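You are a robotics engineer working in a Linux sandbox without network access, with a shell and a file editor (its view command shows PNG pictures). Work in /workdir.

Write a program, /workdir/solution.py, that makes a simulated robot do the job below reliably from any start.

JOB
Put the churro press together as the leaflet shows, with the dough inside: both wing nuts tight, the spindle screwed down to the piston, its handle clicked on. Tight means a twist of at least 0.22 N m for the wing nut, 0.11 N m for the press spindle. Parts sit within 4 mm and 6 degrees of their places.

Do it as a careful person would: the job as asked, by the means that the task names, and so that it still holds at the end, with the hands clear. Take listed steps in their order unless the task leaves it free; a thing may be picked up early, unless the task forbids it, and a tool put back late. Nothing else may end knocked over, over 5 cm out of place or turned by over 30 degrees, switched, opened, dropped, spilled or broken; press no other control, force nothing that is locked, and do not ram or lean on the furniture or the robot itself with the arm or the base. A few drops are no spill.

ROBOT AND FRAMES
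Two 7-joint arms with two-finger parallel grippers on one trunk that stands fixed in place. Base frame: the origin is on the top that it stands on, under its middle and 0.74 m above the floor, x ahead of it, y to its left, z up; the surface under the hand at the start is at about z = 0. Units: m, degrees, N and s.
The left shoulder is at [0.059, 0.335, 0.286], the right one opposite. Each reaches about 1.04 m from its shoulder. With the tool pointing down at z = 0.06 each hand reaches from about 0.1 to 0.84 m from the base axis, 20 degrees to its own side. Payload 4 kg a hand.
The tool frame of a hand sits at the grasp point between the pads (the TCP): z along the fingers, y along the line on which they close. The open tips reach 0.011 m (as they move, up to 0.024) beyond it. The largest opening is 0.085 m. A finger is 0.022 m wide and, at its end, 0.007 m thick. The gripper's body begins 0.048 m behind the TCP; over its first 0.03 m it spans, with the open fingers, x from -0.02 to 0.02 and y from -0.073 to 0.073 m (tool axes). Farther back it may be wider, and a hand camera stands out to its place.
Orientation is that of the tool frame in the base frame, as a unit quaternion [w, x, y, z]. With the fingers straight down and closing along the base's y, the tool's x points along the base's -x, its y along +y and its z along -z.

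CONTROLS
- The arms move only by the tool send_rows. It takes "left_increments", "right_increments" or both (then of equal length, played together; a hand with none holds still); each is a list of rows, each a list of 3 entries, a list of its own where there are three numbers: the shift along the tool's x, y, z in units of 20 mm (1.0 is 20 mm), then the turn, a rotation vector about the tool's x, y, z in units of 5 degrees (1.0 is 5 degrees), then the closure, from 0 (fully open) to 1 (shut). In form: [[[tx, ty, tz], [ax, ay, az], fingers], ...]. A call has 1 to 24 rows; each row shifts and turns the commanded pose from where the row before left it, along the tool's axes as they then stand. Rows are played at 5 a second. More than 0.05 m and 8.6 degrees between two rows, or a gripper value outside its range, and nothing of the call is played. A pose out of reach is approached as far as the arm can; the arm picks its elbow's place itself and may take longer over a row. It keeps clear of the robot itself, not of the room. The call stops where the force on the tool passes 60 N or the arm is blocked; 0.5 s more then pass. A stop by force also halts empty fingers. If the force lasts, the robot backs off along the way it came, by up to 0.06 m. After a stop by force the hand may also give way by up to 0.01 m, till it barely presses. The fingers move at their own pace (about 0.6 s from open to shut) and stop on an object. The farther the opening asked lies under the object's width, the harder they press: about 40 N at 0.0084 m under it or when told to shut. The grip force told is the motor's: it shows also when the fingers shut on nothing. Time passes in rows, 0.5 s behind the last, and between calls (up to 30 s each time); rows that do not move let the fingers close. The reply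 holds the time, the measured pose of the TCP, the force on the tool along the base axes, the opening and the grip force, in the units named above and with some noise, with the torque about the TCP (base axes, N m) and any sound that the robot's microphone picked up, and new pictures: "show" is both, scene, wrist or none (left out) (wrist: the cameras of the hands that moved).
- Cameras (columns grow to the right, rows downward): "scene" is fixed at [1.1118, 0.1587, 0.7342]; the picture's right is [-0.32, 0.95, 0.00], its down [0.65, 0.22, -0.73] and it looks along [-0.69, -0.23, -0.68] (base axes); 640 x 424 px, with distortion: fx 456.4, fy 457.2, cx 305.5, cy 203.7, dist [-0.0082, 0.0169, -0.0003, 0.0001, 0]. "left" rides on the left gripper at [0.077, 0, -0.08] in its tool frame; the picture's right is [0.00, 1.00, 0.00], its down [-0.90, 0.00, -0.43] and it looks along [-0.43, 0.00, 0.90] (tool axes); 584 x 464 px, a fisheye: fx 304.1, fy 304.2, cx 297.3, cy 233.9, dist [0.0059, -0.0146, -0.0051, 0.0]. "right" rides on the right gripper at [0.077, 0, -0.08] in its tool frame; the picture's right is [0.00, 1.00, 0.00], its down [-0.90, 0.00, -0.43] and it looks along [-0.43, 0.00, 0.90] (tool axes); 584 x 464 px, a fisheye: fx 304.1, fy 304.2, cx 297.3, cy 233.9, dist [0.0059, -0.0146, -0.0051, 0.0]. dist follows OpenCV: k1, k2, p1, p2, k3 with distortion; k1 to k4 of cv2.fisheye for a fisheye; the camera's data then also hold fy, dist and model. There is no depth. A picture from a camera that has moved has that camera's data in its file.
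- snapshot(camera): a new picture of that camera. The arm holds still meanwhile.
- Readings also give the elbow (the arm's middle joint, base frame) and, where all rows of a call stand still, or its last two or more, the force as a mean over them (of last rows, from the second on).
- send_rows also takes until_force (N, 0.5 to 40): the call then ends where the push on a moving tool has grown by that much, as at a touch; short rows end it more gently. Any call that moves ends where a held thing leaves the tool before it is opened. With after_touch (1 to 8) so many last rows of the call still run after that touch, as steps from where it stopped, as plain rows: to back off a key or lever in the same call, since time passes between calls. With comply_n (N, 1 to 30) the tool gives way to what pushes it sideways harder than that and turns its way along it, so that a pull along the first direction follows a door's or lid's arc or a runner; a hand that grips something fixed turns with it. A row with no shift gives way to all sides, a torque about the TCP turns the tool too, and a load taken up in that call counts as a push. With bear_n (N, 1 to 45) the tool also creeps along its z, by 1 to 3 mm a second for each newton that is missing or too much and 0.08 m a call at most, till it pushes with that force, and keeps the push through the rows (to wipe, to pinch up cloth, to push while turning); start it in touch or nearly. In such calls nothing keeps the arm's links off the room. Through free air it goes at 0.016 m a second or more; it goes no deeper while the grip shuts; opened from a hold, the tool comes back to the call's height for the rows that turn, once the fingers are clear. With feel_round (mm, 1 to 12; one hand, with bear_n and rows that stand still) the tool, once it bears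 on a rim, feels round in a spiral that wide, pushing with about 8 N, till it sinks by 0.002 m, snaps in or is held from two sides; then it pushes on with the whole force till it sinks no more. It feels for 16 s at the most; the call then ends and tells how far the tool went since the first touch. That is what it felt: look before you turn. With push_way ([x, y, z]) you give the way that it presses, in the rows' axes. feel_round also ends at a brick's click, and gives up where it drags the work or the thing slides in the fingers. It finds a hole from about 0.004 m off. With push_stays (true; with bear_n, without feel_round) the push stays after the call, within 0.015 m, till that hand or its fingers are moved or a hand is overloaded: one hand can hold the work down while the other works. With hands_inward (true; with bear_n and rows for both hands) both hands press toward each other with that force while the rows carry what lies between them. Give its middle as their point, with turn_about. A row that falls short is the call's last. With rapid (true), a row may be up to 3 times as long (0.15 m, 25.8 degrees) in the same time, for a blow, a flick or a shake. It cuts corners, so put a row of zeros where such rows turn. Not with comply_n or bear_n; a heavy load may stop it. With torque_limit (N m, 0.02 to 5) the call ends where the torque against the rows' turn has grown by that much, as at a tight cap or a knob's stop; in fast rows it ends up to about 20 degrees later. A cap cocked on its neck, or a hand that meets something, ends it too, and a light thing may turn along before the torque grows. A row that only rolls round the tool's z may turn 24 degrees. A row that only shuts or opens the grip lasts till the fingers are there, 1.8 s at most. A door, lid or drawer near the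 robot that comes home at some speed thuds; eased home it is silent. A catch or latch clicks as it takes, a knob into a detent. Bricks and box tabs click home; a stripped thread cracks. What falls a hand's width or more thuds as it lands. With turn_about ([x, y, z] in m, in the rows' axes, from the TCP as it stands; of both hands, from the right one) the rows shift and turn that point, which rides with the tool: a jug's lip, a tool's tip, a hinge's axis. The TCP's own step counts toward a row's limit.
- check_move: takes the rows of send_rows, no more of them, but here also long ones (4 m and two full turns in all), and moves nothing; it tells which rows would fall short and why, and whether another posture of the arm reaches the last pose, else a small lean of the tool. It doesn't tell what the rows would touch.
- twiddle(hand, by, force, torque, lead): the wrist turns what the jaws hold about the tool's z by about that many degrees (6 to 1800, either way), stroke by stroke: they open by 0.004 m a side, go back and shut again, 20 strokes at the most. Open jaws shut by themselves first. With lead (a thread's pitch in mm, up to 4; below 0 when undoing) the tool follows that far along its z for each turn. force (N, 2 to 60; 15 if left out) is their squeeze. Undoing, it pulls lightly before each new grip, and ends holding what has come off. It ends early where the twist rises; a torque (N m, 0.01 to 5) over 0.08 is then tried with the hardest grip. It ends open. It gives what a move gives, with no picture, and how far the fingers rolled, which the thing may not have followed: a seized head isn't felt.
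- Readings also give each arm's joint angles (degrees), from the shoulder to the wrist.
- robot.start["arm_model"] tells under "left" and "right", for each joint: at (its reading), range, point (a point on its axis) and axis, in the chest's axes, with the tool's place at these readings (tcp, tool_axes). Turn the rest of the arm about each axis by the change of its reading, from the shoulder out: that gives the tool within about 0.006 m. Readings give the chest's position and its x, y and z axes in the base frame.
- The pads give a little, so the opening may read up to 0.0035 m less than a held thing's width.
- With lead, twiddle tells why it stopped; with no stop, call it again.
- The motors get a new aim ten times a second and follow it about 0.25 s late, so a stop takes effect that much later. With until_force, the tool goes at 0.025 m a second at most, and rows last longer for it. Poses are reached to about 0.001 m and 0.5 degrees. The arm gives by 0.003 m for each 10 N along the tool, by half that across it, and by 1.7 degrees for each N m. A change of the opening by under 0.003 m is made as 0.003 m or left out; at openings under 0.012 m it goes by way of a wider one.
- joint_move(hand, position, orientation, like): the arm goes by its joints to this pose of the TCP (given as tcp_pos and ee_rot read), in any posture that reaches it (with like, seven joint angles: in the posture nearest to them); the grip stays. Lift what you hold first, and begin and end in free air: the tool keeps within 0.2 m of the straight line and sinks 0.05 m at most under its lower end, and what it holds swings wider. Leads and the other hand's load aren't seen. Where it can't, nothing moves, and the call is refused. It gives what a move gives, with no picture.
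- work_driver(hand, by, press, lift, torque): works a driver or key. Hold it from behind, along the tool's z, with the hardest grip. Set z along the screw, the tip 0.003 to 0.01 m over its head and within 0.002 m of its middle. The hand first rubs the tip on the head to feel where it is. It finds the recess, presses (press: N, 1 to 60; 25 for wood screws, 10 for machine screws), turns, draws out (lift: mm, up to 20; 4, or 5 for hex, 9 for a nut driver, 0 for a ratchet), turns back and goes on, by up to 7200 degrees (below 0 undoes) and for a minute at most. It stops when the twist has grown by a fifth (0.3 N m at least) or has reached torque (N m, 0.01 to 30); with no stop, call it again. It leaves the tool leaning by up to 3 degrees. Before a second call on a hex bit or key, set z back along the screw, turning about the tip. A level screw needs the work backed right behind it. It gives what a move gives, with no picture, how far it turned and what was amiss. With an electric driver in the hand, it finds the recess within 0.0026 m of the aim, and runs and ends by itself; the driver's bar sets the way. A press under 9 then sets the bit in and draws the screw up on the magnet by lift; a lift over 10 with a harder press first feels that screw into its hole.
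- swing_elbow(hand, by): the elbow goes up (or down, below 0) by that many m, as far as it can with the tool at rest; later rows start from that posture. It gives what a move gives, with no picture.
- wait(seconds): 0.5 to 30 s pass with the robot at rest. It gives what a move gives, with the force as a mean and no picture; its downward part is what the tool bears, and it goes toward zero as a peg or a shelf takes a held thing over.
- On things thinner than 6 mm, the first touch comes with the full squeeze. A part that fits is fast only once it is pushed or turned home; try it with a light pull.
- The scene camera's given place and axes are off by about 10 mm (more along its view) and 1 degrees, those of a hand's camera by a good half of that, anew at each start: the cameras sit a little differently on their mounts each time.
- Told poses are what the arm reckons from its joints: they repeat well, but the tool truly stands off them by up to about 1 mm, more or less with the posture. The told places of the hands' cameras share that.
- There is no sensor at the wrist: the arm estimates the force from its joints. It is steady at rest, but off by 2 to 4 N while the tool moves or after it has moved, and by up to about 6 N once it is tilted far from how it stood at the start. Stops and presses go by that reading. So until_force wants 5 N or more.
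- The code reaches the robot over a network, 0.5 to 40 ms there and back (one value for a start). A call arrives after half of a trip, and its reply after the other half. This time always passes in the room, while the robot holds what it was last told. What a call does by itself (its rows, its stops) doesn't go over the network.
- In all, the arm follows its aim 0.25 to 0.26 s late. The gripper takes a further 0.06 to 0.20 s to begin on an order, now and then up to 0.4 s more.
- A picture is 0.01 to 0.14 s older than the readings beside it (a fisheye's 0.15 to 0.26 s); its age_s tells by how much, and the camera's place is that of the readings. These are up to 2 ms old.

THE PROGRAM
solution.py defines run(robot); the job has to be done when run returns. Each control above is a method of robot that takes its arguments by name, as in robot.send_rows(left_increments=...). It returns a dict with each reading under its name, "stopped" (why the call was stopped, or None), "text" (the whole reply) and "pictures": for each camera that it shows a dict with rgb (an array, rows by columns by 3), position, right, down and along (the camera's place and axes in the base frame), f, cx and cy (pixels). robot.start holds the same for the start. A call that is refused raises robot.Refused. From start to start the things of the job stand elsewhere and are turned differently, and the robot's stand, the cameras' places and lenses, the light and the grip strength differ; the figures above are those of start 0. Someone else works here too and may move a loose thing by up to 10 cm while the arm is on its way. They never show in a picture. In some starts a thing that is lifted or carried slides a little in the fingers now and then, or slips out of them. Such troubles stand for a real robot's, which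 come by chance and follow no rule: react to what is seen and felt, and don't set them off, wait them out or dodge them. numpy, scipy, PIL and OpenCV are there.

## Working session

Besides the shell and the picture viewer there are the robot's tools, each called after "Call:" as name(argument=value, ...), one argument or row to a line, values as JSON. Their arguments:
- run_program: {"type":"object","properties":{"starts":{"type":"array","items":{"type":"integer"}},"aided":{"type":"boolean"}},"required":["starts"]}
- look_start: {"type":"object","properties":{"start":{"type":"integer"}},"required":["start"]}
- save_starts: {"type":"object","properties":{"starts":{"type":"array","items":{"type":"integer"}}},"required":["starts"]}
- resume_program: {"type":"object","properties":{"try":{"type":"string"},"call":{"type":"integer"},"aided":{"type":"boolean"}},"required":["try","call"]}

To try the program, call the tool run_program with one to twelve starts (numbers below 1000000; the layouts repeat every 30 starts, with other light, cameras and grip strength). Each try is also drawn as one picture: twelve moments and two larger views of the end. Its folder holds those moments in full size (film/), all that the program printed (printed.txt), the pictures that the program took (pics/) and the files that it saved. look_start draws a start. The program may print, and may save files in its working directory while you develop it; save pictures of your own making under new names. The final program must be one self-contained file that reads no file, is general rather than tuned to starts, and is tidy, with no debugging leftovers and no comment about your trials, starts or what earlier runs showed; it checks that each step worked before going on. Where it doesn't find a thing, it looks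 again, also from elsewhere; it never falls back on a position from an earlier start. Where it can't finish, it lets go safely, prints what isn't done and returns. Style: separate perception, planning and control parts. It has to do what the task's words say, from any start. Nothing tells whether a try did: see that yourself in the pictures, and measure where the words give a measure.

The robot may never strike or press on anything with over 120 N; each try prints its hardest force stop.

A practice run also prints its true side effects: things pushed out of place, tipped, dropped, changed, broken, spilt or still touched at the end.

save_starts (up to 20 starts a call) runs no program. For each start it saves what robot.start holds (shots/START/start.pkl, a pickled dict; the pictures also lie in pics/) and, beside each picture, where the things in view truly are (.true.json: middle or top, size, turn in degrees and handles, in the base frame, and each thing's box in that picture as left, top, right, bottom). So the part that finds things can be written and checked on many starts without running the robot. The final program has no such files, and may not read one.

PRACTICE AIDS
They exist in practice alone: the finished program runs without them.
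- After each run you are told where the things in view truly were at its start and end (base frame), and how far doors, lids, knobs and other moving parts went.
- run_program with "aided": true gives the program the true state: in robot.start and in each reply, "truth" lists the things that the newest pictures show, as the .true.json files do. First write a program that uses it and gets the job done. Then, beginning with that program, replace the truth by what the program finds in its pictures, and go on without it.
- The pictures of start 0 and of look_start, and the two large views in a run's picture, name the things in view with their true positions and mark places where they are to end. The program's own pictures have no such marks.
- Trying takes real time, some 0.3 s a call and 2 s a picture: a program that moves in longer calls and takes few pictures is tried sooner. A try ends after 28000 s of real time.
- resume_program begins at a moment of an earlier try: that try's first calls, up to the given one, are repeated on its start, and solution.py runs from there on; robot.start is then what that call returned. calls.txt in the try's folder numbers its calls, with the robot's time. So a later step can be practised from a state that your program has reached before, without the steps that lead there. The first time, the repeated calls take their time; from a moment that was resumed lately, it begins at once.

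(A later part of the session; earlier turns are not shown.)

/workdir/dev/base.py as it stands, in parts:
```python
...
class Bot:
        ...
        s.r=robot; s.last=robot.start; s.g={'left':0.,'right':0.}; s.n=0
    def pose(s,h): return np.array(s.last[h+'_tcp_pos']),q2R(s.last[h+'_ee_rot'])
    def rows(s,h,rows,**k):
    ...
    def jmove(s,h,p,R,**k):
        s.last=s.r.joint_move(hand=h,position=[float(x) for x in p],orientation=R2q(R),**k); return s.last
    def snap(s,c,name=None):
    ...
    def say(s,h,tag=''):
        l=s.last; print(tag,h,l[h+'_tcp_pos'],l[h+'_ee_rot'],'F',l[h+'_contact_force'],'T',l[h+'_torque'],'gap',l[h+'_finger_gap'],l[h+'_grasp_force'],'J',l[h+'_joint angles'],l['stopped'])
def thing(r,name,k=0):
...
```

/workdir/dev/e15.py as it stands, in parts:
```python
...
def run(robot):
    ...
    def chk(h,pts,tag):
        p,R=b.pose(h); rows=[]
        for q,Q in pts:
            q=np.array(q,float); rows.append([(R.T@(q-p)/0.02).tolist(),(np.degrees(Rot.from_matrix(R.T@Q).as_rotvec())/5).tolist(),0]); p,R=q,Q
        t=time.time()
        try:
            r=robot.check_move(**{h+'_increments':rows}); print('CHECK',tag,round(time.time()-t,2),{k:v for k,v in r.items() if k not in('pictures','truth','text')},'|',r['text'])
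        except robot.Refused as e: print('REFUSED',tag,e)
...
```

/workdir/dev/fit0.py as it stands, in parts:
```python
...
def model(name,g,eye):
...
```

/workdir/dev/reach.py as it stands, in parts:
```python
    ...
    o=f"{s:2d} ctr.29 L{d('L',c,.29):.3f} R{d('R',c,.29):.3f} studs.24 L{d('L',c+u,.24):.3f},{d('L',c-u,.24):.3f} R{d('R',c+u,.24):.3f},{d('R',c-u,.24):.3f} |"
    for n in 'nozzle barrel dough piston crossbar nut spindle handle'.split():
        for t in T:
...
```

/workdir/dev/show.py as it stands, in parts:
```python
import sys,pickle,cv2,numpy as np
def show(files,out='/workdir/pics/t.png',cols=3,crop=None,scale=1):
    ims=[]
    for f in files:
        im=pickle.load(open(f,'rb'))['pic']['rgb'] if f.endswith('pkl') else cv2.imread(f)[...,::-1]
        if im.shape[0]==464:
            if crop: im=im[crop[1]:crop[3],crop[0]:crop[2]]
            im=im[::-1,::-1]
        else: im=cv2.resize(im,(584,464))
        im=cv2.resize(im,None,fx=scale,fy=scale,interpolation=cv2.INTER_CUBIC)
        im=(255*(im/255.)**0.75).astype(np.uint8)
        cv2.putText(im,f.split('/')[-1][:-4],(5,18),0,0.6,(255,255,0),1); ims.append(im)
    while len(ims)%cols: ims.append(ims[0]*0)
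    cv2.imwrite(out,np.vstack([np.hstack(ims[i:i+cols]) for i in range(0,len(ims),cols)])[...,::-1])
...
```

```bash
mkdir -p /workdir/src; cd /workdir/src; cat > 1_models.py <<'EOF'
"""Puts the churro press together with two arms and their wrist cameras.

The file has five parts: the models of the things, perception, planning, arm control and the job itself.
Poses are 4 x 4 matrices in the base frame; a thing's own frame has its origin in the middle of its foot.
"""
from dataclasses import dataclass, replace

import cv2
import numpy as np
from numpy.linalg import inv, norm
from scipy.ndimage import gaussian_filter1d
from scipy.spatial.transform import Rotation

MM = 0.001
SIDES = ("left", "right")


class Setback(Exception):
    """A step did not come off; it may be tried again."""


class Slipped(Setback):
    """The held part has left the fingers."""


class Stuck(Exception):
    """The job cannot go on."""


# ======================================================================================================
# Geometry and models
# ======================================================================================================

def frame(position=(0, 0, 0), rotation=np.eye(3)):
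    pose = np.eye(4)
    pose[:3, :3], pose[:3, 3] = rotation, position
    return pose


def shift(x=0.0, y=0.0, z=0.0):
    return frame((x, y, z))


def turn(axis, degrees):
    return frame(rotation=Rotation.from_euler(axis, degrees, degrees=True).as_matrix())


def nudge(six):
    """The pose given by a shift and a rotation vector."""
    return frame(six[:3], Rotation.from_rotvec(six[3:]).as_matrix())


def carry(pose, points):
    return np.asarray(points) @ pose[:3, :3].T + pose[:3, 3]


def raised(pose, by):
    return shift(z=by) @ pose


def at_height(pose, z):
    return raised(pose, z - pose[2, 3])


def wrap(degrees):
    return (degrees + 180.0) % 360.0 - 180.0


def heading(pose):
    return np.degrees(np.arctan2(pose[1, 0], pose[0, 0]))


def slant(pose):
    return np.degrees(np.arccos(np.clip(pose[2, 2], -1, 1)))


def apart(a, b):
    """Distance and angle in degrees between two poses."""
    return norm(a[:3, 3] - b[:3, 3]), np.degrees(Rotation.from_matrix(a[:3, :3].T @ b[:3, :3]).magnitude())


def upright(pose):
    return shift(*pose[:3, 3]) @ turn("z", heading(pose))


def circle(x, y, z, radius):
    """Points and tangents along a level circle."""
    angle = np.linspace(0, 2 * np.pi, int(np.clip(2500 * radius, 16, 48)), endpoint=False)
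    c, s, zero = np.cos(angle), np.sin(angle), 0 * angle
    return np.stack([x + radius * c, y + radius * s, z + zero], 1), np.stack([-s, c, zero], 1)


def line(a, b):
    """Points and tangents along a straight edge, short of its ends."""
    a, way = np.array(a), np.subtract(b, a)
    along = np.linspace(0.12, 0.88, int(np.clip(250 * norm(way), 3, 18)))
    return a + along[:, None] * way, np.tile(way / norm(way), (len(along), 1))


def slab(start, way, low, high):
    """The stretch of each ray that lies between two planes."""
    way = np.where(np.abs(way) < 1e-9, 1e-9, way)
    a, b = (low - start) / way, (high - start) / way
    return np.minimum(a, b), np.maximum(a, b)


class Round:
    """An upright cylinder or tube, given in mm.

    edges names the lines that show in a picture: t top, f foot, b the bore's mouth, s sides.
    """

    def __init__(self, radius, foot, top, edges="", colour=None, bore=0, x=0):
        self.radius, self.foot, self.top, self.bore, self.x = (MM * v for v in (radius, foot, top, bore, x))
        self.edges, self.colour = edges, colour

    def lines(self, letters, eye=None):
        rings = {"t": (self.top, self.radius), "f": (self.foot, self.radius), "b": (self.top, self.bore)}
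        found = [circle(self.x, 0, *rings[letter]) for letter in letters if letter in rings]
        if "s" in letters and np.hypot(eye[0] - self.x, eye[1]) > 1.3 * self.radius:
            towards = np.arctan2(eye[1], eye[0] - self.x)
            spread = np.arccos(self.radius / np.hypot(eye[0] - self.x, eye[1]))
            for angle in (towards - spread, towards + spread):
                x, y = self.x + self.radius * np.cos(angle), self.radius * np.sin(angle)
                found.append(line((x, y, self.foot), (x, y, self.top)))
        return found

    def face(self):
        return circle(self.x, 0, self.top, (self.radius + max(self.bore, 0.3 * self.radius)) / 2)[0][::2]

    def distance(self, points):
        return np.maximum(np.hypot(points[:, 0] - self.x, points[:, 1]) - self.radius,
                          np.maximum(self.foot - points[:, 2], points[:, 2] - self.top))

    def stops(self, start, way, grow):
        """Which of the rays from start to start + way pass through it."""
        flat, flat_way = start[:, :2] - (self.x, 0), way[:, :2]
        a, b = (flat_way ** 2).sum(1) + 1e-12, (flat * flat_way).sum(1)

        def inside(radius):
            half = np.sqrt(np.maximum(b * b - a * ((flat ** 2).sum(1) - radius ** 2), 0))
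            return (-b - half) / a, (-b + half) / a

        low, high = slab(start[:, 2], way[:, 2], self.foot - grow, self.top + grow)
        enters, leaves = inside(self.radius + grow)
        enters, leaves = np.maximum(np.maximum(low, enters), 0), np.minimum(np.minimum(high, leaves), 1)
        hit = enters < leaves
        if self.bore:
            opens, closes = inside(self.bore - grow)
            hit &= (enters < opens) | (leaves > closes)
        return hit


class Block:
    """A box between the given limits in mm; edges as for Round."""

    def __init__(self, xs, ys, zs, edges="", colour=None):
        self.low, self.high = MM * np.sort(np.array([xs, ys, zs], float)).T
        self.foot, self.top, self.edges, self.colour = self.low[2], self.high[2], edges, colour

    def lines(self, letters, eye=None):
        (x0, y0, _), (x1, y1, _) = self.low, self.high
        corners = [(x0, y0), (x1, y0), (x1, y1), (x0, y1)]
        return [line((*corners[i - 1], z), (*corners[i], z))
                for letter, z in (("t", self.top), ("f", self.foot)) if letter in letters for i in range(4)]

    def face(self):
        middle, size = (self.low + self.high) / 2, self.high - self.low
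        xs, ys = (middle[i] + size[i] * np.linspace(-0.38, 0.38, count) if count > 1 else middle[i:i + 1]
                  for i, count in enumerate(np.clip(size[:2] / (6, 14) / MM, (4, 1), 7).astype(int)))
        return np.array([(x, y, self.top) for x in xs for y in ys])

    def distance(self, points):
        return np.maximum(self.low - points, points - self.high).max(1)

    def stops(self, start, way, grow):
        enters, leaves = slab(start, way, self.low - grow, self.high + grow)
        return np.maximum(enters.max(1), 0) < np.minimum(leaves.min(1), 1)


@dataclass(frozen=True, eq=False)
class Model:
    """What a thing looks like. A round one has no heading; the others look alike after half a turn."""
    shapes: tuple
    is_round: bool = False

    @property
    def height(self):
        return max(shape.top for shape in self.shapes)


@dataclass(eq=False)
class Thing:
    model: Model
    pose: np.ndarray

    @property
    def place(self):
        return self.pose[:3, 3]


STUD = 55
STAND = Model((
    Block((-85, 85), (-70, 70), (0, 11.6), "tf", "red"),
    Round(34.3, 53, 73.4, "tb", bore=30.2), Round(31, 53, 62.5, "b", bore=17),
    *(shape for x in (-STUD, STUD) for shape in (
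        Round(11, 48, 66, x=x), Block((0.6 * x, x), (-7, 7), (53, 63)),
        Round(7.2, 12, 66, x=x), Round(7.2, 66, 176.8, "ts", x=x), Round(3.9, 177, 203.5, "ts", x=x)))))
NOZZLE = Model((
    Round(27.6, 0, 2.5, "t", "brass", bore=23), Round(23.1, 4, 17.6, "ts", bore=17.8),
    Round(21.5, 17, 20, "b", "brass", bore=17.8), Round(18, 0, 4.9, "b", "brass", bore=12)), True)
BARREL = Model((Round(27.3, 0, 87, "tbs", bore=23.9),), True)
DOUGH = Model((Round(21.8, 1.8, 43, "tf"), Round(22.3, 4, 41, "s"), Round(19, 41, 45, "", "cream")), True)
PISTON = Model((Round(23.2, 0.5, 11.5, "tf", "pale", bore=9), Round(8.9, 11.5, 46.4, "ts", "pale")), True)
CROSSBAR = Model((
    Block((-69.8, 69.8), (-14.9, 14.9), (0, 13.2), "tf"), Round(11, 0, 14.2, "tb", "brass", bore=6.4),
    *(shape for x in (-1, 1) for shape in (
        Round(4.6, 13, 13.8, "t", x=x * STUD), Block((15 * x, 48 * x), (-14, 14), (12, 13.5), "", "pale")))))
NUT = Model((
    Round(8.4, 0, 11, "tfbs", "brass", bore=4.4),
    *(Block((9 * x, 19 * x), (-2.2, 2.2), (5, 18), "t", "brass") for x in (-1, 1))))
SPINDLE = Model((
    Round(5.8, 22, 46, "s"), Round(14.7, 46.6, 58.4, "tfs", "busy", bore=5), Round(4.7, 59, 70.5, "ts")), True)
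HANDLE = Model((
    Round(11.9, 0, 17.8, "tf", "black"),
    *(Block((12 * x, 54 * x), (-7.3, 7.3), (2.6, 15.1), "tf", "black") for x in (-1, 1))))

TRAY_FLOOR = 4 * MM
FULL_GAP = 85.5 * MM
DOWN = frame(rotation=np.diag([-1.0, 1.0, -1.0]))


def tip_reach(gap):
    """How far the finger tips stand out beyond the TCP: they swing on arcs."""
    return -0.033 + np.sqrt(0.0575 ** 2 - (gap / 2 - 0.0055) ** 2)


def gripper(gap):
    """The hand with its camera and wrist, in the tool frame."""
    half, tip = gap / 2 / MM, tip_reach(gap) / MM
    fingers = (shape for y in (-1, 1) for shape in (
        Block((-11, 11), (y * half, y * (half + 8)), (tip - 12, tip)),
        Block((-12, 12), (y * half, y * (half + 20)), (tip - 42, tip - 12)),
        Block((-20, 20), (y * (half + 1), y * 75), (-100, tip - 42))))
    return Model((*fingers, Block((-20, 20), (-45, 45), (-100, -48)), Round(37.5, -140, -72),
                  Block((-56, -30), (-20, 20), (-118, -82)), Block((35, 98), (-16, 16), (-139, -84)),
                  Block((35, 70), (-45, 45), (-162, -139)), Round(47, -360, -140)))


@dataclass(frozen=True)
class Part:
    """How a part is held and where it goes. Lengths in mm; heights on the stand are those of the part's foot."""
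    name: str
    model: Model
    width: float          # across the place where it is gripped
    tips: float           # height of the finger tips over its foot
    guide: str            # the thing that centres it
    entry: float          # height at which it meets its guide
    release: float        # height at which it is let go
    seat: float           # height at which it ends
    x: float = 0          # offset along the line of the posts
    squeeze: float = 0    # opening that holds it; 0 is the full grip
    spread: float = 24    # extra opening for the approach
    pitch: float = 0      # of its thread
    on_dough: bool = False


PARTS = (
    Part("nozzle", NOZZLE, 45.7, 12, "stand", 73.4, 63, 63),
    Part("barrel", BARREL, 54.8, 63, "nozzle", 83, 67, 67, spread=22),
    Part("dough", DOUGH, 44.4, 31, "barrel", 155, 127, 83, squeeze=40.3, on_dough=True),
    Part("piston", PISTON, 17.7, 31, "barrel", 155, 130, 128, on_dough=True),
    Part("crossbar", CROSSBAR, 29.9, 2.5, "stand", 205, 178, 178),
    Part("first wing nut", NUT, 16.7, 2.5, "stand", 205, 199.5, 192, x=STUD, pitch=1.25),
    Part("second wing nut", NUT, 16.7, 2.5, "stand", 205, 199.5, 192, x=-STUD, pitch=1.25),
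    Part("spindle", SPINDLE, 29.6, 45, "crossbar", 192, 186.5, 176, pitch=1.75),
    Part("handle", HANDLE, 24, 2.5, "spindle", 248, 237, 236),
)
EOF
cat > 2_perception.py <<'EOF'


# ======================================================================================================
# Perception
# ======================================================================================================

# Each colour is a range of brightness, of red over green and of yellow over blue (logarithms, the table is 0).
COLOURS = {
    "red": ((-3, 0.3), (0.3, 3), (-0.1, 1.2)),
    "brass": ((-2.5, 0.6), (0, 0.6), (0.38, 5)),
    "cream": ((-1.0, 0.7), (0, 0.2), (0.11, 0.45)),
    "pale": ((-0.75, 0.8), (-0.12, 0.05), (-0.17, -0.02)),
    "black": ((-4, -0.75), (-0.4, 0.15), (-0.4, 0.15)),
    "tray": ((-1.0, 0), (-0.3, -0.08), (-0.38, -0.14)),
}
GOOD_FIT = 0.45

# How far a fit may move a thing along and turn it about its own axes (m, radians).
ON_TABLE = np.array([0.01, 0.01, 0.0015, 0.004, 0.004, 0.2])
ON_PRESS = np.array([0.004, 0.004, 0.001, 0.004, 0.004, 0.05])
LOOSELY = np.array([0.006, 0.006, 0.006, 0.08, 0.08, 0.2])
MOUNT = np.array([0.006, 0.006, 0.006, 0.012, 0.012, 0.012])


class Camera:
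    """What is learnt about one camera: the colour of the table in its pictures and how it sits on its mount."""

    def __init__(self, picture):
        pixels = np.log(picture["rgb"][::4, ::4].reshape(-1, 3) + 1.0)
        light = pixels.mean(1)
        pixels = pixels[(light >= np.percentile(light, 75)) & (light <= np.percentile(light, 97))]
        warmth = pixels[:, 0] - pixels[:, 2]
        low, high = np.percentile(warmth, [45, 90])
        self.white = np.exp(np.median(pixels[(warmth >= low) & (warmth <= high)], 0))
        self.mount = np.eye(4)


class View:
    """One picture, with the hand that shows in it."""

    def __init__(self, picture, camera, hand=None):
        self.picture, self.camera, self.hand = picture, camera, hand
        self.told = frame(picture["position"], np.stack([picture[k] for k in ("right", "down", "along")], 1))
        self.image = ((picture["rgb"] + 1.0) / camera.white).astype(np.float32)

    @property
    def eye(self):
        return (self.told @ self.camera.mount)[:3, 3]

    def project(self, points, mount=None):
        lens, k = self.picture, self.picture["dist"]
        pose = self.told @ (self.camera.mount if mount is None else mount)
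        x, y, z = np.moveaxis(carry(inv(pose), points), -1, 0)
        if lens["model"] == "fisheye":
            radius = np.maximum(np.hypot(x, y), 1e-9)
            angle = np.arctan2(radius, z)
            scale = angle * np.polyval([*k[::-1], 1], angle ** 2) / radius
        else:
            z = np.maximum(z, 1e-3)
            scale = np.polyval([k[4], k[1], k[0], 1], np.minimum((x * x + y * y) / (z * z), 2)) / z
        return np.stack([lens["cx"] + lens["f"] * x * scale, lens["cy"] + lens["fy"] * y * scale], -1)

    def frames(self, pixels):
        size = np.array(self.image.shape[1::-1])
        return (np.abs(pixels - size / 2) < size / 2 - 6).all(-1) & (norm(pixels - size / 2, axis=-1) < 0.55 * size[0])

    def shows(self, points, others=()):
        """Which points lie in the picture with neither the hand nor another thing before them."""
        free = self.frames(self.project(points))
        for thing in [*others, self.hand] if self.hand else others:
            free &= ~hides(thing, points, self.eye, 0.7 * MM)
        return free

    def sample(self, pixels, image=None):
        pixels = np.clip(pixels, -50, 2000).astype(np.float32)
        return cv2.remap(self.image if image is None else image, pixels[..., 0], pixels[..., 1], cv2.INTER_LINEAR,
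                         borderMode=cv2.BORDER_REPLICATE)

    def top_view(self, grid, z):
        """The picture as it would look from straight above if everything in it lay at height z."""
        pixels = self.project(np.dstack([grid, np.full(grid.shape[:2], z)]))
        inside = self.frames(pixels)
        step = np.median(norm(np.diff(pixels, axis=0), axis=2)[inside[1:]]) if inside[1:].any() else 1
        return self.sample(pixels, cv2.GaussianBlur(self.image, (0, 0), max(0.5, 0.4 * step))), inside


def hides(thing, points, eye, grow):
    to_own = inv(thing.pose)
    start = carry(to_own, points)
    way = carry(to_own, eye) - start
    return np.any([shape.stops(start, way, grow) for shape in thing.model.shapes], 0)


def has_colour(image, colour):
    """1 where the image has that colour, else 0. "busy" is the restless look of knurled steel."""
    if colour == "busy":
        grey = image.mean(-1)
        mean, square = cv2.blur(grey, (5, 5)), cv2.blur(grey * grey, (5, 5))
        return ((square - mean * mean > (0.1 * mean) ** 2) & (image[..., 0] < 1.25 * image[..., 2])).astype(np.float32)
    red, green, blue = np.moveaxis(np.log(np.maximum(image, 1e-3)), -1, 0)
    values = ((red + green + blue) / 3, red - green, (red + green) / 2 - blue)
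    return np.all([(v > low) & (v < high) for v, (low, high) in zip(values, COLOURS[colour])], 0).astype(np.float32)


def square_grid(centre, radius, step):
    line_up = np.arange(-round(radius / step), round(radius / step) + 1) * step
    return np.stack(np.meshgrid(centre[0] + line_up, centre[1] + line_up, indexing="ij"), -1)


def edge_directions(image):
    """The direction of the edge at each pixel as cosine and sine of twice its angle, faded where it is weak."""
    along_x, along_y = (cv2.Sobel(np.sqrt(image), cv2.CV_32F, dx, dy) / 8 for dx, dy in ((0, 1), (1, 0)))
    xx, yy, xy = (along_x ** 2).sum(2), (along_y ** 2).sum(2), (along_x * along_y).sum(2)
    strength = xx + yy + 0.03 ** 2
    return (xx - yy) / strength, 2 * xy / strength


def propose(model, view, centre, radius, z, count):
    """The likeliest upright poses within a square, from the model's level edges and colours."""
    step = max(1.5 * MM, 0.012 * max(norm(shape.lines("t")[0][0][0, :2]) for shape in model.shapes) * 2.2)
    rim = int(0.115 / step)
    grid = square_grid(centre, radius + rim * step, step)
    size = len(grid) - 2 * rim
    edges, paints = [], []
    for shape in model.shapes:
        lines = shape.lines([letter for letter in shape.edges if letter in "tb"])
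        if lines or shape.colour:
            image, inside = view.top_view(grid, z + shape.top)
            cosine, sine = (channel * inside for channel in edge_directions(image))
            edges += [(cosine, sine, point, tangent) for points, tangents in lines
                      for point, tangent in zip(points[::2], tangents[::2])]
            if shape.colour:
                paint = has_colour(image, shape.colour) * inside
                paints += [(paint, point) for point in shape.face()]
    best, best_yaw = np.full((size, size), -np.inf), np.zeros((size, size))
    for yaw in [0] if model.is_round else range(0, 180, 4):
        spin = turn("z", yaw)[:2, :2]

        def window(channel, point):
            i, j = rim + np.rint(spin @ point[:2] / step).astype(int)
            return channel[i:i + size, j:j + size]

        score = np.zeros((size, size), np.float32)
        for cosine, sine, point, tangent in edges:
            angle = 2 * (np.arctan2(tangent[1], tangent[0]) + np.radians(yaw))
            score -= window(cosine, point) * float(np.cos(angle) / len(edges))
            score -= window(sine, point) * float(np.sin(angle) / len(edges))
        for paint, point in paints:
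            score += window(paint, point) / len(paints)
        best_yaw[score > best] = yaw
        best = np.maximum(best, score)
    poses, near = [], int(0.012 / step)
    for _ in range(count):
        i, j = np.unravel_index(np.argmax(best), best.shape)
        poses.append(shift(*grid[rim + i, rim + j], z) @ turn("z", best_yaw[i, j]))
        best[max(0, i - near):i + near + 1, max(0, j - near):j + near + 1] = -np.inf
    return poses


@dataclass
class Trace:
    """Points of a model's outline and the edges of one picture that they are paired with."""
    view: View
    points: np.ndarray
    pixels: np.ndarray
    normals: np.ndarray
    weights: np.ndarray

    def misses(self, pose, mount=None):
        return ((self.view.project(carry(pose, self.points), mount) - self.pixels) * self.normals).sum(1)


def trace(thing, view, others, span):
    """Looks for an edge within span pixels across each visible point of the thing's outline."""
    eye = carry(inv(thing.pose), view.eye)
    lines = [found for shape in thing.model.shapes for found in shape.lines(shape.edges, eye)]
    points, tangents = (np.vstack(column) for column in zip(*lines))
    world = carry(thing.pose, points)
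    seen = view.shows(world, others) & ~hides(thing, world, view.eye, -0.3 * MM)
    points, tangents = points[seen], tangents[seen]
    if len(points) == 0:
        return Trace(view, points, np.zeros((0, 2)), np.zeros((0, 2)), np.zeros(0))
    pixels = view.project(carry(thing.pose, points))
    along = view.project(carry(thing.pose, points + 1e-4 * tangents)) - pixels
    along /= norm(along, axis=1, keepdims=True) + 1e-12
    normals = along[:, ::-1] * (-1, 1)
    steps = np.arange(-span - 2, span + 2.01, 0.25)
    across = pixels[:, None] + normals[:, None] * steps[:, None]
    profile = sum(view.sample(across + k * along[:, None]) for k in (-1, 0, 1)) / 3
    slope = 4 * norm(gaussian_filter1d(profile, 2.4, axis=1, order=1), axis=2)
    slope /= np.sqrt(profile.mean((1, 2)))[:, None]
    peak = (slope >= np.roll(slope, 1, 1)) & (slope > np.roll(slope, -1, 1)) & (np.abs(steps) <= span)
    pick = np.argmax(peak * np.sqrt(slope) * np.exp(-0.85 * (steps / span) ** 2), 1).clip(1, len(steps) - 2)
    rows = np.arange(len(points))
    before, top, after = (slope[rows, pick + k] for k in (-1, 0, 1))
    offset = steps[pick] + 0.25 * np.clip(0.5 * (before - after) / (before - 2 * top + after - 1e-9), -1, 1)
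    weights = np.clip((top - 0.025) / 0.06, 0, 1) * peak[rows, pick]
    return Trace(view, points, pixels + normals * offset[:, None], normals, weights)


def solve(misses, weights, slack, values, tolerance):
    """Robust least squares; slack tells how far each value is expected to stray from zero.

    Neighbouring edge points share their errors, so together they count only as a few dozen would.
    """
    for _ in range(3):
        miss = misses(values)
        slope = np.stack([(misses(values + 1e-5 * unit) - miss) / 1e-5 for unit in np.eye(len(values))], 1)
        trust = weights / (1 + (miss / tolerance) ** 2) * 400 / max(len(miss), 40)
        firmness = 1 / np.maximum(slack, 1e-6) ** 2
        values = values - np.linalg.solve(slope.T * trust @ slope + np.diag(firmness),
                                          slope.T * trust @ miss + firmness * values)
    return values


def quality(thing, view, others):
    """From 0 to 1: how much of the outline lies on edges and how much of the faces has its colour."""
    found = trace(thing, view, others, 2)
    if len(found.points) < 20:
        return 0.0
    outline = np.mean((np.abs(found.misses(thing.pose)) < 1.1) * np.minimum(1, 3 * found.weights))
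    shares = []
    for shape in thing.model.shapes:
        if shape.colour in COLOURS:
            face = carry(thing.pose, shape.face())
            face = face[view.shows(face, others) & ~hides(thing, face, view.eye, -0.3 * MM)]
            if len(face):
                shares += list(has_colour(view.sample(view.project(face)[None]), shape.colour)[0])
    return outline * min(1, 0.2 + np.mean(shares)) if shares else outline


def fit(thing, view, others, slack, spans=(6, 3, 2)):
    """Moves the thing's outline onto the picture's edges. Gives the moved thing and the quality of the fit."""
    slack, values, moved = slack * [1, 1, 1, 1, 1, not thing.model.is_round], np.zeros(6), thing
    for span in spans:
        found = trace(moved, view, others, span)
        if len(found.points) < 20:
            return thing, 0.0
        values = solve(lambda v: found.misses(thing.pose @ nudge(v)), found.weights, slack, values, span / 4)
        moved = Thing(thing.model, thing.pose @ nudge(values))
    return moved, quality(moved, view, others)


def search(model, view, centre, radius, z, others=(), slack=ON_TABLE):
    """Things of this model that stand upright at about height z near the centre, the best first."""
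    fits = [fit(Thing(model, pose), view, others, slack, (4, 3, 2)) for pose in propose(model, view, centre, radius, z, 4)]
    return [thing for thing, worth in sorted(fits, key=lambda found: -found[1]) if worth > GOOD_FIT]


def patches(views, colour, centre, radius):
    """Middles and areas of the patches of one colour on the table, the largest first."""
    step = 5 * MM
    grid = square_grid(centre, radius, step)
    votes, seen = 0, 0
    for view in views:
        image, inside = view.top_view(grid, TRAY_FLOOR)
        if view.hand:
            inside &= ~hides(view.hand, np.insert(grid.reshape(-1, 2), 2, 0, 1), view.eye, 0).reshape(inside.shape)
        votes, seen = votes + has_colour(image, colour) * inside, seen + inside
    mask = cv2.morphologyEx((votes > 0.45 * seen).astype(np.uint8), cv2.MORPH_OPEN, np.ones((3, 3)))
    _, _, stats, middles = cv2.connectedComponentsWithStats(mask)
    found = [(grid[0, 0] + step * middle[::-1], area * step ** 2) for middle, area in zip(middles[1:], stats[1:, 4])]
    return sorted(found, key=lambda patch: -patch[1])


def calibrate(camera, sightings):
    """Finds the camera's mount from pictures of the stand that were taken with the hand turned differently.

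    Each sighting is a view and the stand as fitted to that view alone. Gives the stand and the worst quality.
    """
    traces = [trace(stand, view, (), 2) for view, stand in sightings]
    guess = at_height(upright(sightings[-1][1].pose), 0)
    for index, (_, stand) in enumerate(sightings):
        if abs(wrap(heading(stand.pose) - heading(guess))) > 90:
            traces[index].points = carry(turn("z", 180), traces[index].points)
    slack, values = np.r_[0.02, 0.02, 0.0005, 0.002, 0.002, 0.1, MOUNT], np.zeros(12)
    for tolerance in (20, 3, 0.7, 0.5, 0.5):
        values = solve(lambda v: np.concatenate([t.misses(guess @ nudge(v[:6]), nudge(v[6:])) for t in traces]),
                       4 * np.concatenate([t.weights for t in traces]), slack, values, tolerance)
        stand, camera.mount = Thing(STAND, guess @ nudge(values[:6])), nudge(values[6:])
        if tolerance < 3:
            traces = [trace(stand, view, (), 2) for view, _ in sightings]
    return stand, min(quality(stand, view, ()) for view, _ in sightings)
EOF
cd /workdir/dev; cat > P.py <<'EOF'
"""loads the sources for offline use, with drawing helpers"""
import pickle,glob,sys,time,types
src=''.join(open(f).read() for f in sorted(glob.glob('/workdir/src/[1-5]_*.py')))
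exec(compile(src,'sol','exec'),globals())
def q2R(q): return Rotation.from_quat([q[1],q[2],q[3],q[0]]).as_matrix()
def hand_of(l,h): return Thing(gripper(l[h+'_finger_gap']),frame(l[h+'_tcp_pos'],q2R(l[h+'_ee_rot'])))
MODELS=dict(stand=STAND,nozzle=NOZZLE,barrel=BARREL,dough=DOUGH,piston=PISTON,crossbar=CROSSBAR,nut=NUT,spindle=SPINDLE,handle=HANDLE)
def overlay(view,thing,others=(),size=400,text='',pad=12,span=2):
    t=trace(thing,view,others,span); uv=view.project(carry(thing.pose,t.points)) if len(t.points) else view.project(thing.place[None])
    c=(uv.min(0)+uv.max(0))/2; half=max(uv.max(0)-uv.min(0))/2+pad; s=size/2/half
    A=np.array([[-s,0,size/2+s*c[0]],[0,-s,size/2+s*c[1]]])
    im=cv2.warpAffine(view.image,A,(size,size),flags=cv2.INTER_CUBIC); im=(215*np.clip(im,0,1.25)**.75).astype('u1')
    if len(t.points):
        ok=(abs(t.misses(thing.pose))<1.1)&(t.weights>.15)
        for p,o in zip(uv@A[:,:2].T+A[:,2],ok): cv2.circle(im,(int(p[0]*16),int(p[1]*16)),20,(0,255,0) if o else (255,0,255),-1,cv2.LINE_AA,4)
    cv2.putText(im,text,(3,14),0,.45,(255,255,0),1,cv2.LINE_AA); return im
def sheet(ims,cols=4,out='/workdir/pics/t.png'):
    ims=list(ims)
    while len(ims)%cols: ims.append(ims[0]*0)
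    cv2.imwrite(out,np.vstack([np.hstack(ims[i:i+cols]) for i in range(0,len(ims),cols)])[...,::-1])
EOF
cat > t1.py <<'EOF'
from P import *; import data
# trays, stand and parts from the start pictures
ims=[]; t0=time.time()
for s in range(0,30):
    d,T=data.start(s); V={c:View(p,Camera(p),hand_of(d,c) if c!='scene' else None) for c,p in d['pictures'].items()}
    o=f'{s:2d}'
    for col,nm in (('tray','tray'),('red','stand')):
        f=patches(V.values(),col,(0.45,0),0.5)[:3]
        o+=f' {col}: '+' '.join(f"{min(norm(c-t['centre'][:2]) for t in T if t['name']==nm)*1e3:.0f}/{a*1e4:.0f}" for c,a in f)
    print(o)
EOF
python3 t1.py
```

```text
 0 tray: 10/791 4/790 red: 19/161 76/13 642/5
 1 tray: 11/789 8/780 216/5 red: 8/195 393/26 365/10
 2 tray: 7/785 12/695 352/6 red: 3/186 338/23 276/14
 3 tray: 17/775 13/748 red: 16/180 261/18 308/14
 4 tray: 7/748 4/738 red: 6/164 598/6 326/5
 5 tray: 6/816 11/746 red: 4/178 306/7 455/2
 6 tray: 21/890 31/849 red: 7/173 389/32 350/13
 7 tray: 14/806 3/768 red: 6/201 351/6 301/5
 8 tray: 7/794 10/725 red: 15/164 365/52 303/24
 9 tray: 17/866 7/839 366/2 red: 15/174 388/7 368/5
10 tray: 19/842 5/747 red: 12/177 439/32 382/18
11 tray: 10/800 16/696 355/16 red: 6/180
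12 tray: 12/795 9/754 383/3 red: 7/168 299/10 327/7
13 tray: 12/797 7/715 red: 2/195 323/6 315/5
14 tray: 19/805 24/642 368/14 red: 17/120 71/36 339/9
15 tray: 7/823 7/762 red: 3/196 296/35 633/13
16 tray: 16/847 21/802 red: 10/195 383/79 317/8
17 tray: 24/861 507/770 826/2 red: 18/146 41/8 314/6
18 tray: 10/805 12/752 red: 6/191 348/22 297/12
19 tray: 27/883 7/784 red: 11/197 306/38 368/32
20 tray: 12/813 10/806 red: 7/201 426/30 608/16
21 tray: 12/851 7/807 red: 8/191 390/32 344/28
22 tray: 8/796 16/746 red: 12/198 326/66 243/7
23 tray: 11/825 4/769 red: 5/168 375/23 652/21
24 tray: 9/778 20/777 365/2 red: 16/182 316/6 571/5
25 tray: 3/810 23/808 332/7 red: 8/198 395/32 351/15
26 tray: 9/810 9/743 red: 5/191 298/8 237/8
27 tray: 32/857 12/782 382/17 red: 19/152 401/6 389/6
28 tray: 29/936 11/818 red: 17/156 388/19 79/16
29 tray: 15/792 6/783 red: 13/160 324/26 552/12
```

```bash
cd /workdir; ls; ls src dev runs; cat src/1_models.py
```

```text
dev
pics
runs
shots
solution.py
src
start0
tab.py
dev:
P.py
base.py
cam.py
col.py
crop.py
data.py
e1.py
e10.py
e11.py
e12.py
e13.py
e14.py
e15.py
e2.py
e3.py
e4.py
e5.py
e6.py
e7.py
e8.py
e9.py
fit0.py
g3.pkl
geo.py
lf.py
reach.py
show.py
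t1.py

runs:
002_start1
004_start0
005_start3
006_start3
007_start3
008_start3
009_start3
010_start3
011_start3
012_start3
013_start3
014_start3
015_start3
016_start3
017_start3
018_start3
019_start3
020_start16
020_start22

src:
1_models.py
2_perception.py
"""Puts the churro press together with two arms and their wrist cameras.

The file has five parts: the models of the things, perception, planning, arm control and the job itself.
Poses are 4 x 4 matrices in the base frame; a thing's own frame has its origin in the middle of its foot.
"""
from dataclasses import dataclass, replace

import cv2
import numpy as np
from numpy.linalg import inv, norm
from scipy.ndimage import gaussian_filter1d
from scipy.spatial.transform import Rotation

MM = 0.001
SIDES = ("left", "right")


class Setback(Exception):
    """A step did not come off; it may be tried again."""


class Slipped(Setback):
    """The held part has left the fingers."""


class Stuck(Exception):
    """The job cannot go on."""


# ======================================================================================================
# Geometry and models
# ======================================================================================================

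def frame(position=(0, 0, 0), rotation=np.eye(3)):
    pose = np.eye(4)
    pose[:3, :3], pose[:3, 3] = rotation, position
    return pose


def shift(x=0.0, y=0.0, z=0.0):
    return frame((x, y, z))


def turn(axis, degrees):
    return frame(rotation=Rotation.from_euler(axis, degrees, degrees=True).as_matrix())


def nudge(six):
    """The pose given by a shift and a rotation vector."""
    return frame(six[:3], Rotation.from_rotvec(six[3:]).as_matrix())


def carry(pose, points):
    return np.asarray(points) @ pose[:3, :3].T + pose[:3, 3]


def raised(pose, by):
    return shift(z=by) @ pose


def at_height(pose, z):
    return raised(pose, z - pose[2, 3])


def wrap(degrees):
    return (degrees + 180.0) % 360.0 - 180.0


def heading(pose):
    return np.degrees(np.arctan2(pose[1, 0], pose[0, 0]))


def slant(pose):
    return np.degrees(np.arccos(np.clip(pose[2, 2], -1, 1)))


def apart(a, b):
    """Distance and angle in degrees between two poses."""
    return norm(a[:3, 3] - b[:3, 3]), np.degrees(Rotation.from_matrix(a[:3, :3].T @ b[:3, :3]).magnitude())


def upright(pose):
    return shift(*pose[:3, 3]) @ turn("z", heading(pose))


def circle(x, y, z, radius):
    """Points and tangents along a level circle."""
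    angle = np.linspace(0, 2 * np.pi, int(np.clip(2500 * radius, 16, 48)), endpoint=False)
    c, s, zero = np.cos(angle), np.sin(angle), 0 * angle
    return np.stack([x + radius * c, y + radius * s, z + zero], 1), np.stack([-s, c, zero], 1)


def line(a, b):
    """Points and tangents along a straight edge, short of its ends."""
    a, way = np.array(a), np.subtract(b, a)
    along = np.linspace(0.12, 0.88, int(np.clip(250 * norm(way), 3, 18)))
    return a + along[:, None] * way, np.tile(way / norm(way), (len(along), 1))


def slab(start, way, low, high):
    """The stretch of each ray that lies between two planes."""
    way = np.where(np.abs(way) < 1e-9, 1e-9, way)
    a, b = (low - start) / way, (high - start) / way
    return np.minimum(a, b), np.maximum(a, b)


class Round:
    """An upright cylinder or tube, given in mm.

    edges names the lines that show in a picture: t top, f foot, b the bore's mouth, s sides.
    """

    def __init__(self, radius, foot, top, edges="", colour=None, bore=0, x=0):
        self.radius, self.foot, self.top, self.bore, self.x = (MM * v for v in (radius, foot, top, bore, x))
        self.edges, self.colour = edges, colour

    def lines(self, letters, eye=None):
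        rings = {"t": (self.top, self.radius), "f": (self.foot, self.radius), "b": (self.top, self.bore)}
        found = [circle(self.x, 0, *rings[letter]) for letter in letters if letter in rings]
        if "s" in letters and np.hypot(eye[0] - self.x, eye[1]) > 1.3 * self.radius:
            towards = np.arctan2(eye[1], eye[0] - self.x)
            spread = np.arccos(self.radius / np.hypot(eye[0] - self.x, eye[1]))
            for angle in (towards - spread, towards + spread):
                x, y = self.x + self.radius * np.cos(angle), self.radius * np.sin(angle)
                found.append(line((x, y, self.foot), (x, y, self.top)))
        return found

    def face(self):
        return circle(self.x, 0, self.top, (self.radius + max(self.bore, 0.3 * self.radius)) / 2)[0][::2]

    def distance(self, points):
        return np.maximum(np.hypot(points[:, 0] - self.x, points[:, 1]) - self.radius,
                          np.maximum(self.foot - points[:, 2], points[:, 2] - self.top))

    def stops(self, start, way, grow):
        """Which of the rays from start to start + way pass through it."""
        flat, flat_way = start[:, :2] - (self.x, 0), way[:, :2]
        a, b = (flat_way ** 2).sum(1) + 1e-12, (flat * flat_way).sum(1)

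        def inside(radius):
            half = np.sqrt(np.maximum(b * b - a * ((flat ** 2).sum(1) - radius ** 2), 0))
            return (-b - half) / a, (-b + half) / a

        low, high = slab(start[:, 2], way[:, 2], self.foot - grow, self.top + grow)
        enters, leaves = inside(self.radius + grow)
        enters, leaves = np.maximum(np.maximum(low, enters), 0), np.minimum(np.minimum(high, leaves), 1)
        hit = enters < leaves
        if self.bore:
            opens, closes = inside(self.bore - grow)
            hit &= (enters < opens) | (leaves > closes)
        return hit


class Block:
    """A box between the given limits in mm; edges as for Round."""

    def __init__(self, xs, ys, zs, edges="", colour=None):
        self.low, self.high = MM * np.sort(np.array([xs, ys, zs], float)).T
        self.foot, self.top, self.edges, self.colour = self.low[2], self.high[2], edges, colour

    def lines(self, letters, eye=None):
        (x0, y0, _), (x1, y1, _) = self.low, self.high
        corners = [(x0, y0), (x1, y0), (x1, y1), (x0, y1)]
        return [line((*corners[i - 1], z), (*corners[i], z))
                for letter, z in (("t", self.top), ("f", self.foot)) if letter in letters for i in range(4)]

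    def face(self):
        middle, size = (self.low + self.high) / 2, self.high - self.low
        xs, ys = (middle[i] + size[i] * np.linspace(-0.38, 0.38, count) if count > 1 else middle[i:i + 1]
                  for i, count in enumerate(np.clip(size[:2] / (6, 14) / MM, (4, 1), 7).astype(int)))
        return np.array([(x, y, self.top) for x in xs for y in ys])

    def distance(self, points):
        return np.maximum(self.low - points, points - self.high).max(1)

    def stops(self, start, way, grow):
        enters, leaves = slab(start, way, self.low - grow, self.high + grow)
        return np.maximum(enters.max(1), 0) < np.minimum(leaves.min(1), 1)


@dataclass(frozen=True, eq=False)
class Model:
    """What a thing looks like. A round one has no heading; the others look alike after half a turn."""
    shapes: tuple
    is_round: bool = False

    @property
    def height(self):
        return max(shape.top for shape in self.shapes)


@dataclass(eq=False)
class Thing:
    model: Model
    pose: np.ndarray

    @property
    def place(self):
        return self.pose[:3, 3]


STUD = 55
STAND = Model((
    Block((-85, 85), (-70, 70), (0, 11.6), "tf", "red"),
    Round(34.3, 53, 73.4, "tb", bore=30.2), Round(31, 53, 62.5, "b", bore=17),
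    *(shape for x in (-STUD, STUD) for shape in (
        Round(11, 48, 66, x=x), Block((0.6 * x, x), (-7, 7), (53, 63)),
        Round(7.2, 12, 66, x=x), Round(7.2, 66, 176.8, "ts", x=x), Round(3.9, 177, 203.5, "ts", x=x)))))
NOZZLE = Model((
    Round(27.6, 0, 2.5, "t", "brass", bore=23), Round(23.1, 4, 17.6, "ts", bore=17.8),
    Round(21.5, 17, 20, "b", "brass", bore=17.8), Round(18, 0, 4.9, "b", "brass", bore=12)), True)
BARREL = Model((Round(27.3, 0, 87, "tbs", bore=23.9),), True)
DOUGH = Model((Round(21.8, 1.8, 43, "tf"), Round(22.3, 4, 41, "s"), Round(19, 41, 45, "", "cream")), True)
PISTON = Model((Round(23.2, 0.5, 11.5, "tf", "pale", bore=9), Round(8.9, 11.5, 46.4, "ts", "pale")), True)
CROSSBAR = Model((
    Block((-69.8, 69.8), (-14.9, 14.9), (0, 13.2), "tf"), Round(11, 0, 14.2, "tb", "brass", bore=6.4),
    *(shape for x in (-1, 1) for shape in (
        Round(4.6, 13, 13.8, "t", x=x * STUD), Block((15 * x, 48 * x), (-14, 14), (12, 13.5), "", "pale")))))
NUT = Model((
    Round(8.4, 0, 11, "tfbs", "brass", bore=4.4),
    *(Block((9 * x, 19 * x), (-2.2, 2.2), (5, 18), "t", "brass") for x in (-1, 1))))
SPINDLE = Model((
    Round(5.8, 22, 46, "s"), Round(14.7, 46.6, 58.4, "tfs", "busy", bore=5), Round(4.7, 59, 70.5, "ts")), True)
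HANDLE = Model((
    Round(11.9, 0, 17.8, "tf", "black"),
    *(Block((12 * x, 54 * x), (-7.3, 7.3), (2.6, 15.1), "tf", "black") for x in (-1, 1))))

TRAY_FLOOR = 4 * MM
FULL_GAP = 85.5 * MM
DOWN = frame(rotation=np.diag([-1.0, 1.0, -1.0]))


def tip_reach(gap):
    """How far the finger tips stand out beyond the TCP: they swing on arcs."""
    return -0.033 + np.sqrt(0.0575 ** 2 - (gap / 2 - 0.0055) ** 2)


def gripper(gap):
    """The hand with its camera and wrist, in the tool frame."""
    half, tip = gap / 2 / MM, tip_reach(gap) / MM
    fingers = (shape for y in (-1, 1) for shape in (
        Block((-11, 11), (y * half, y * (half + 8)), (tip - 12, tip)),
        Block((-12, 12), (y * half, y * (half + 20)), (tip - 42, tip - 12)),
        Block((-20, 20), (y * (half + 1), y * 75), (-100, tip - 42))))
    return Model((*fingers, Block((-20, 20), (-45, 45), (-100, -48)), Round(37.5, -140, -72),
                  Block((-56, -30), (-20, 20), (-118, -82)), Block((35, 98), (-16, 16), (-139, -84)),
                  Block((35, 70), (-45, 45), (-162, -139)), Round(47, -360, -140)))


@dataclass(frozen=True)
class Part:
    """How a part is held and where it goes. Lengths in mm; heights on the stand are those of the part's foot."""
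    name: str
    model: Model
    width: float          # across the place where it is gripped
    tips: float           # height of the finger tips over its foot
    guide: str            # the thing that centres it
    entry: float          # height at which it meets its guide
    release: float        # height at which it is let go
    seat: float           # height at which it ends
    x: float = 0          # offset along the line of the posts
    squeeze: float = 0    # opening that holds it; 0 is the full grip
    spread: float = 24    # extra opening for the approach
    pitch: float = 0      # of its thread
    on_dough: bool = False


PARTS = (
    Part("nozzle", NOZZLE, 45.7, 12, "stand", 73.4, 63, 63),
    Part("barrel", BARREL, 54.8, 63, "nozzle", 83, 67, 67, spread=22),
    Part("dough", DOUGH, 44.4, 31, "barrel", 155, 127, 83, squeeze=40.3, on_dough=True),
    Part("piston", PISTON, 17.7, 31, "barrel", 155, 130, 128, on_dough=True),
    Part("crossbar", CROSSBAR, 29.9, 2.5, "stand", 205, 178, 178),
    Part("first wing nut", NUT, 16.7, 2.5, "stand", 205, 199.5, 192, x=STUD, pitch=1.25),
    Part("second wing nut", NUT, 16.7, 2.5, "stand", 205, 199.5, 192, x=-STUD, pitch=1.25),
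    Part("spindle", SPINDLE, 29.6, 45, "crossbar", 192, 186.5, 176, pitch=1.75),
    Part("handle", HANDLE, 24, 2.5, "spindle", 248, 237, 236),
)
```

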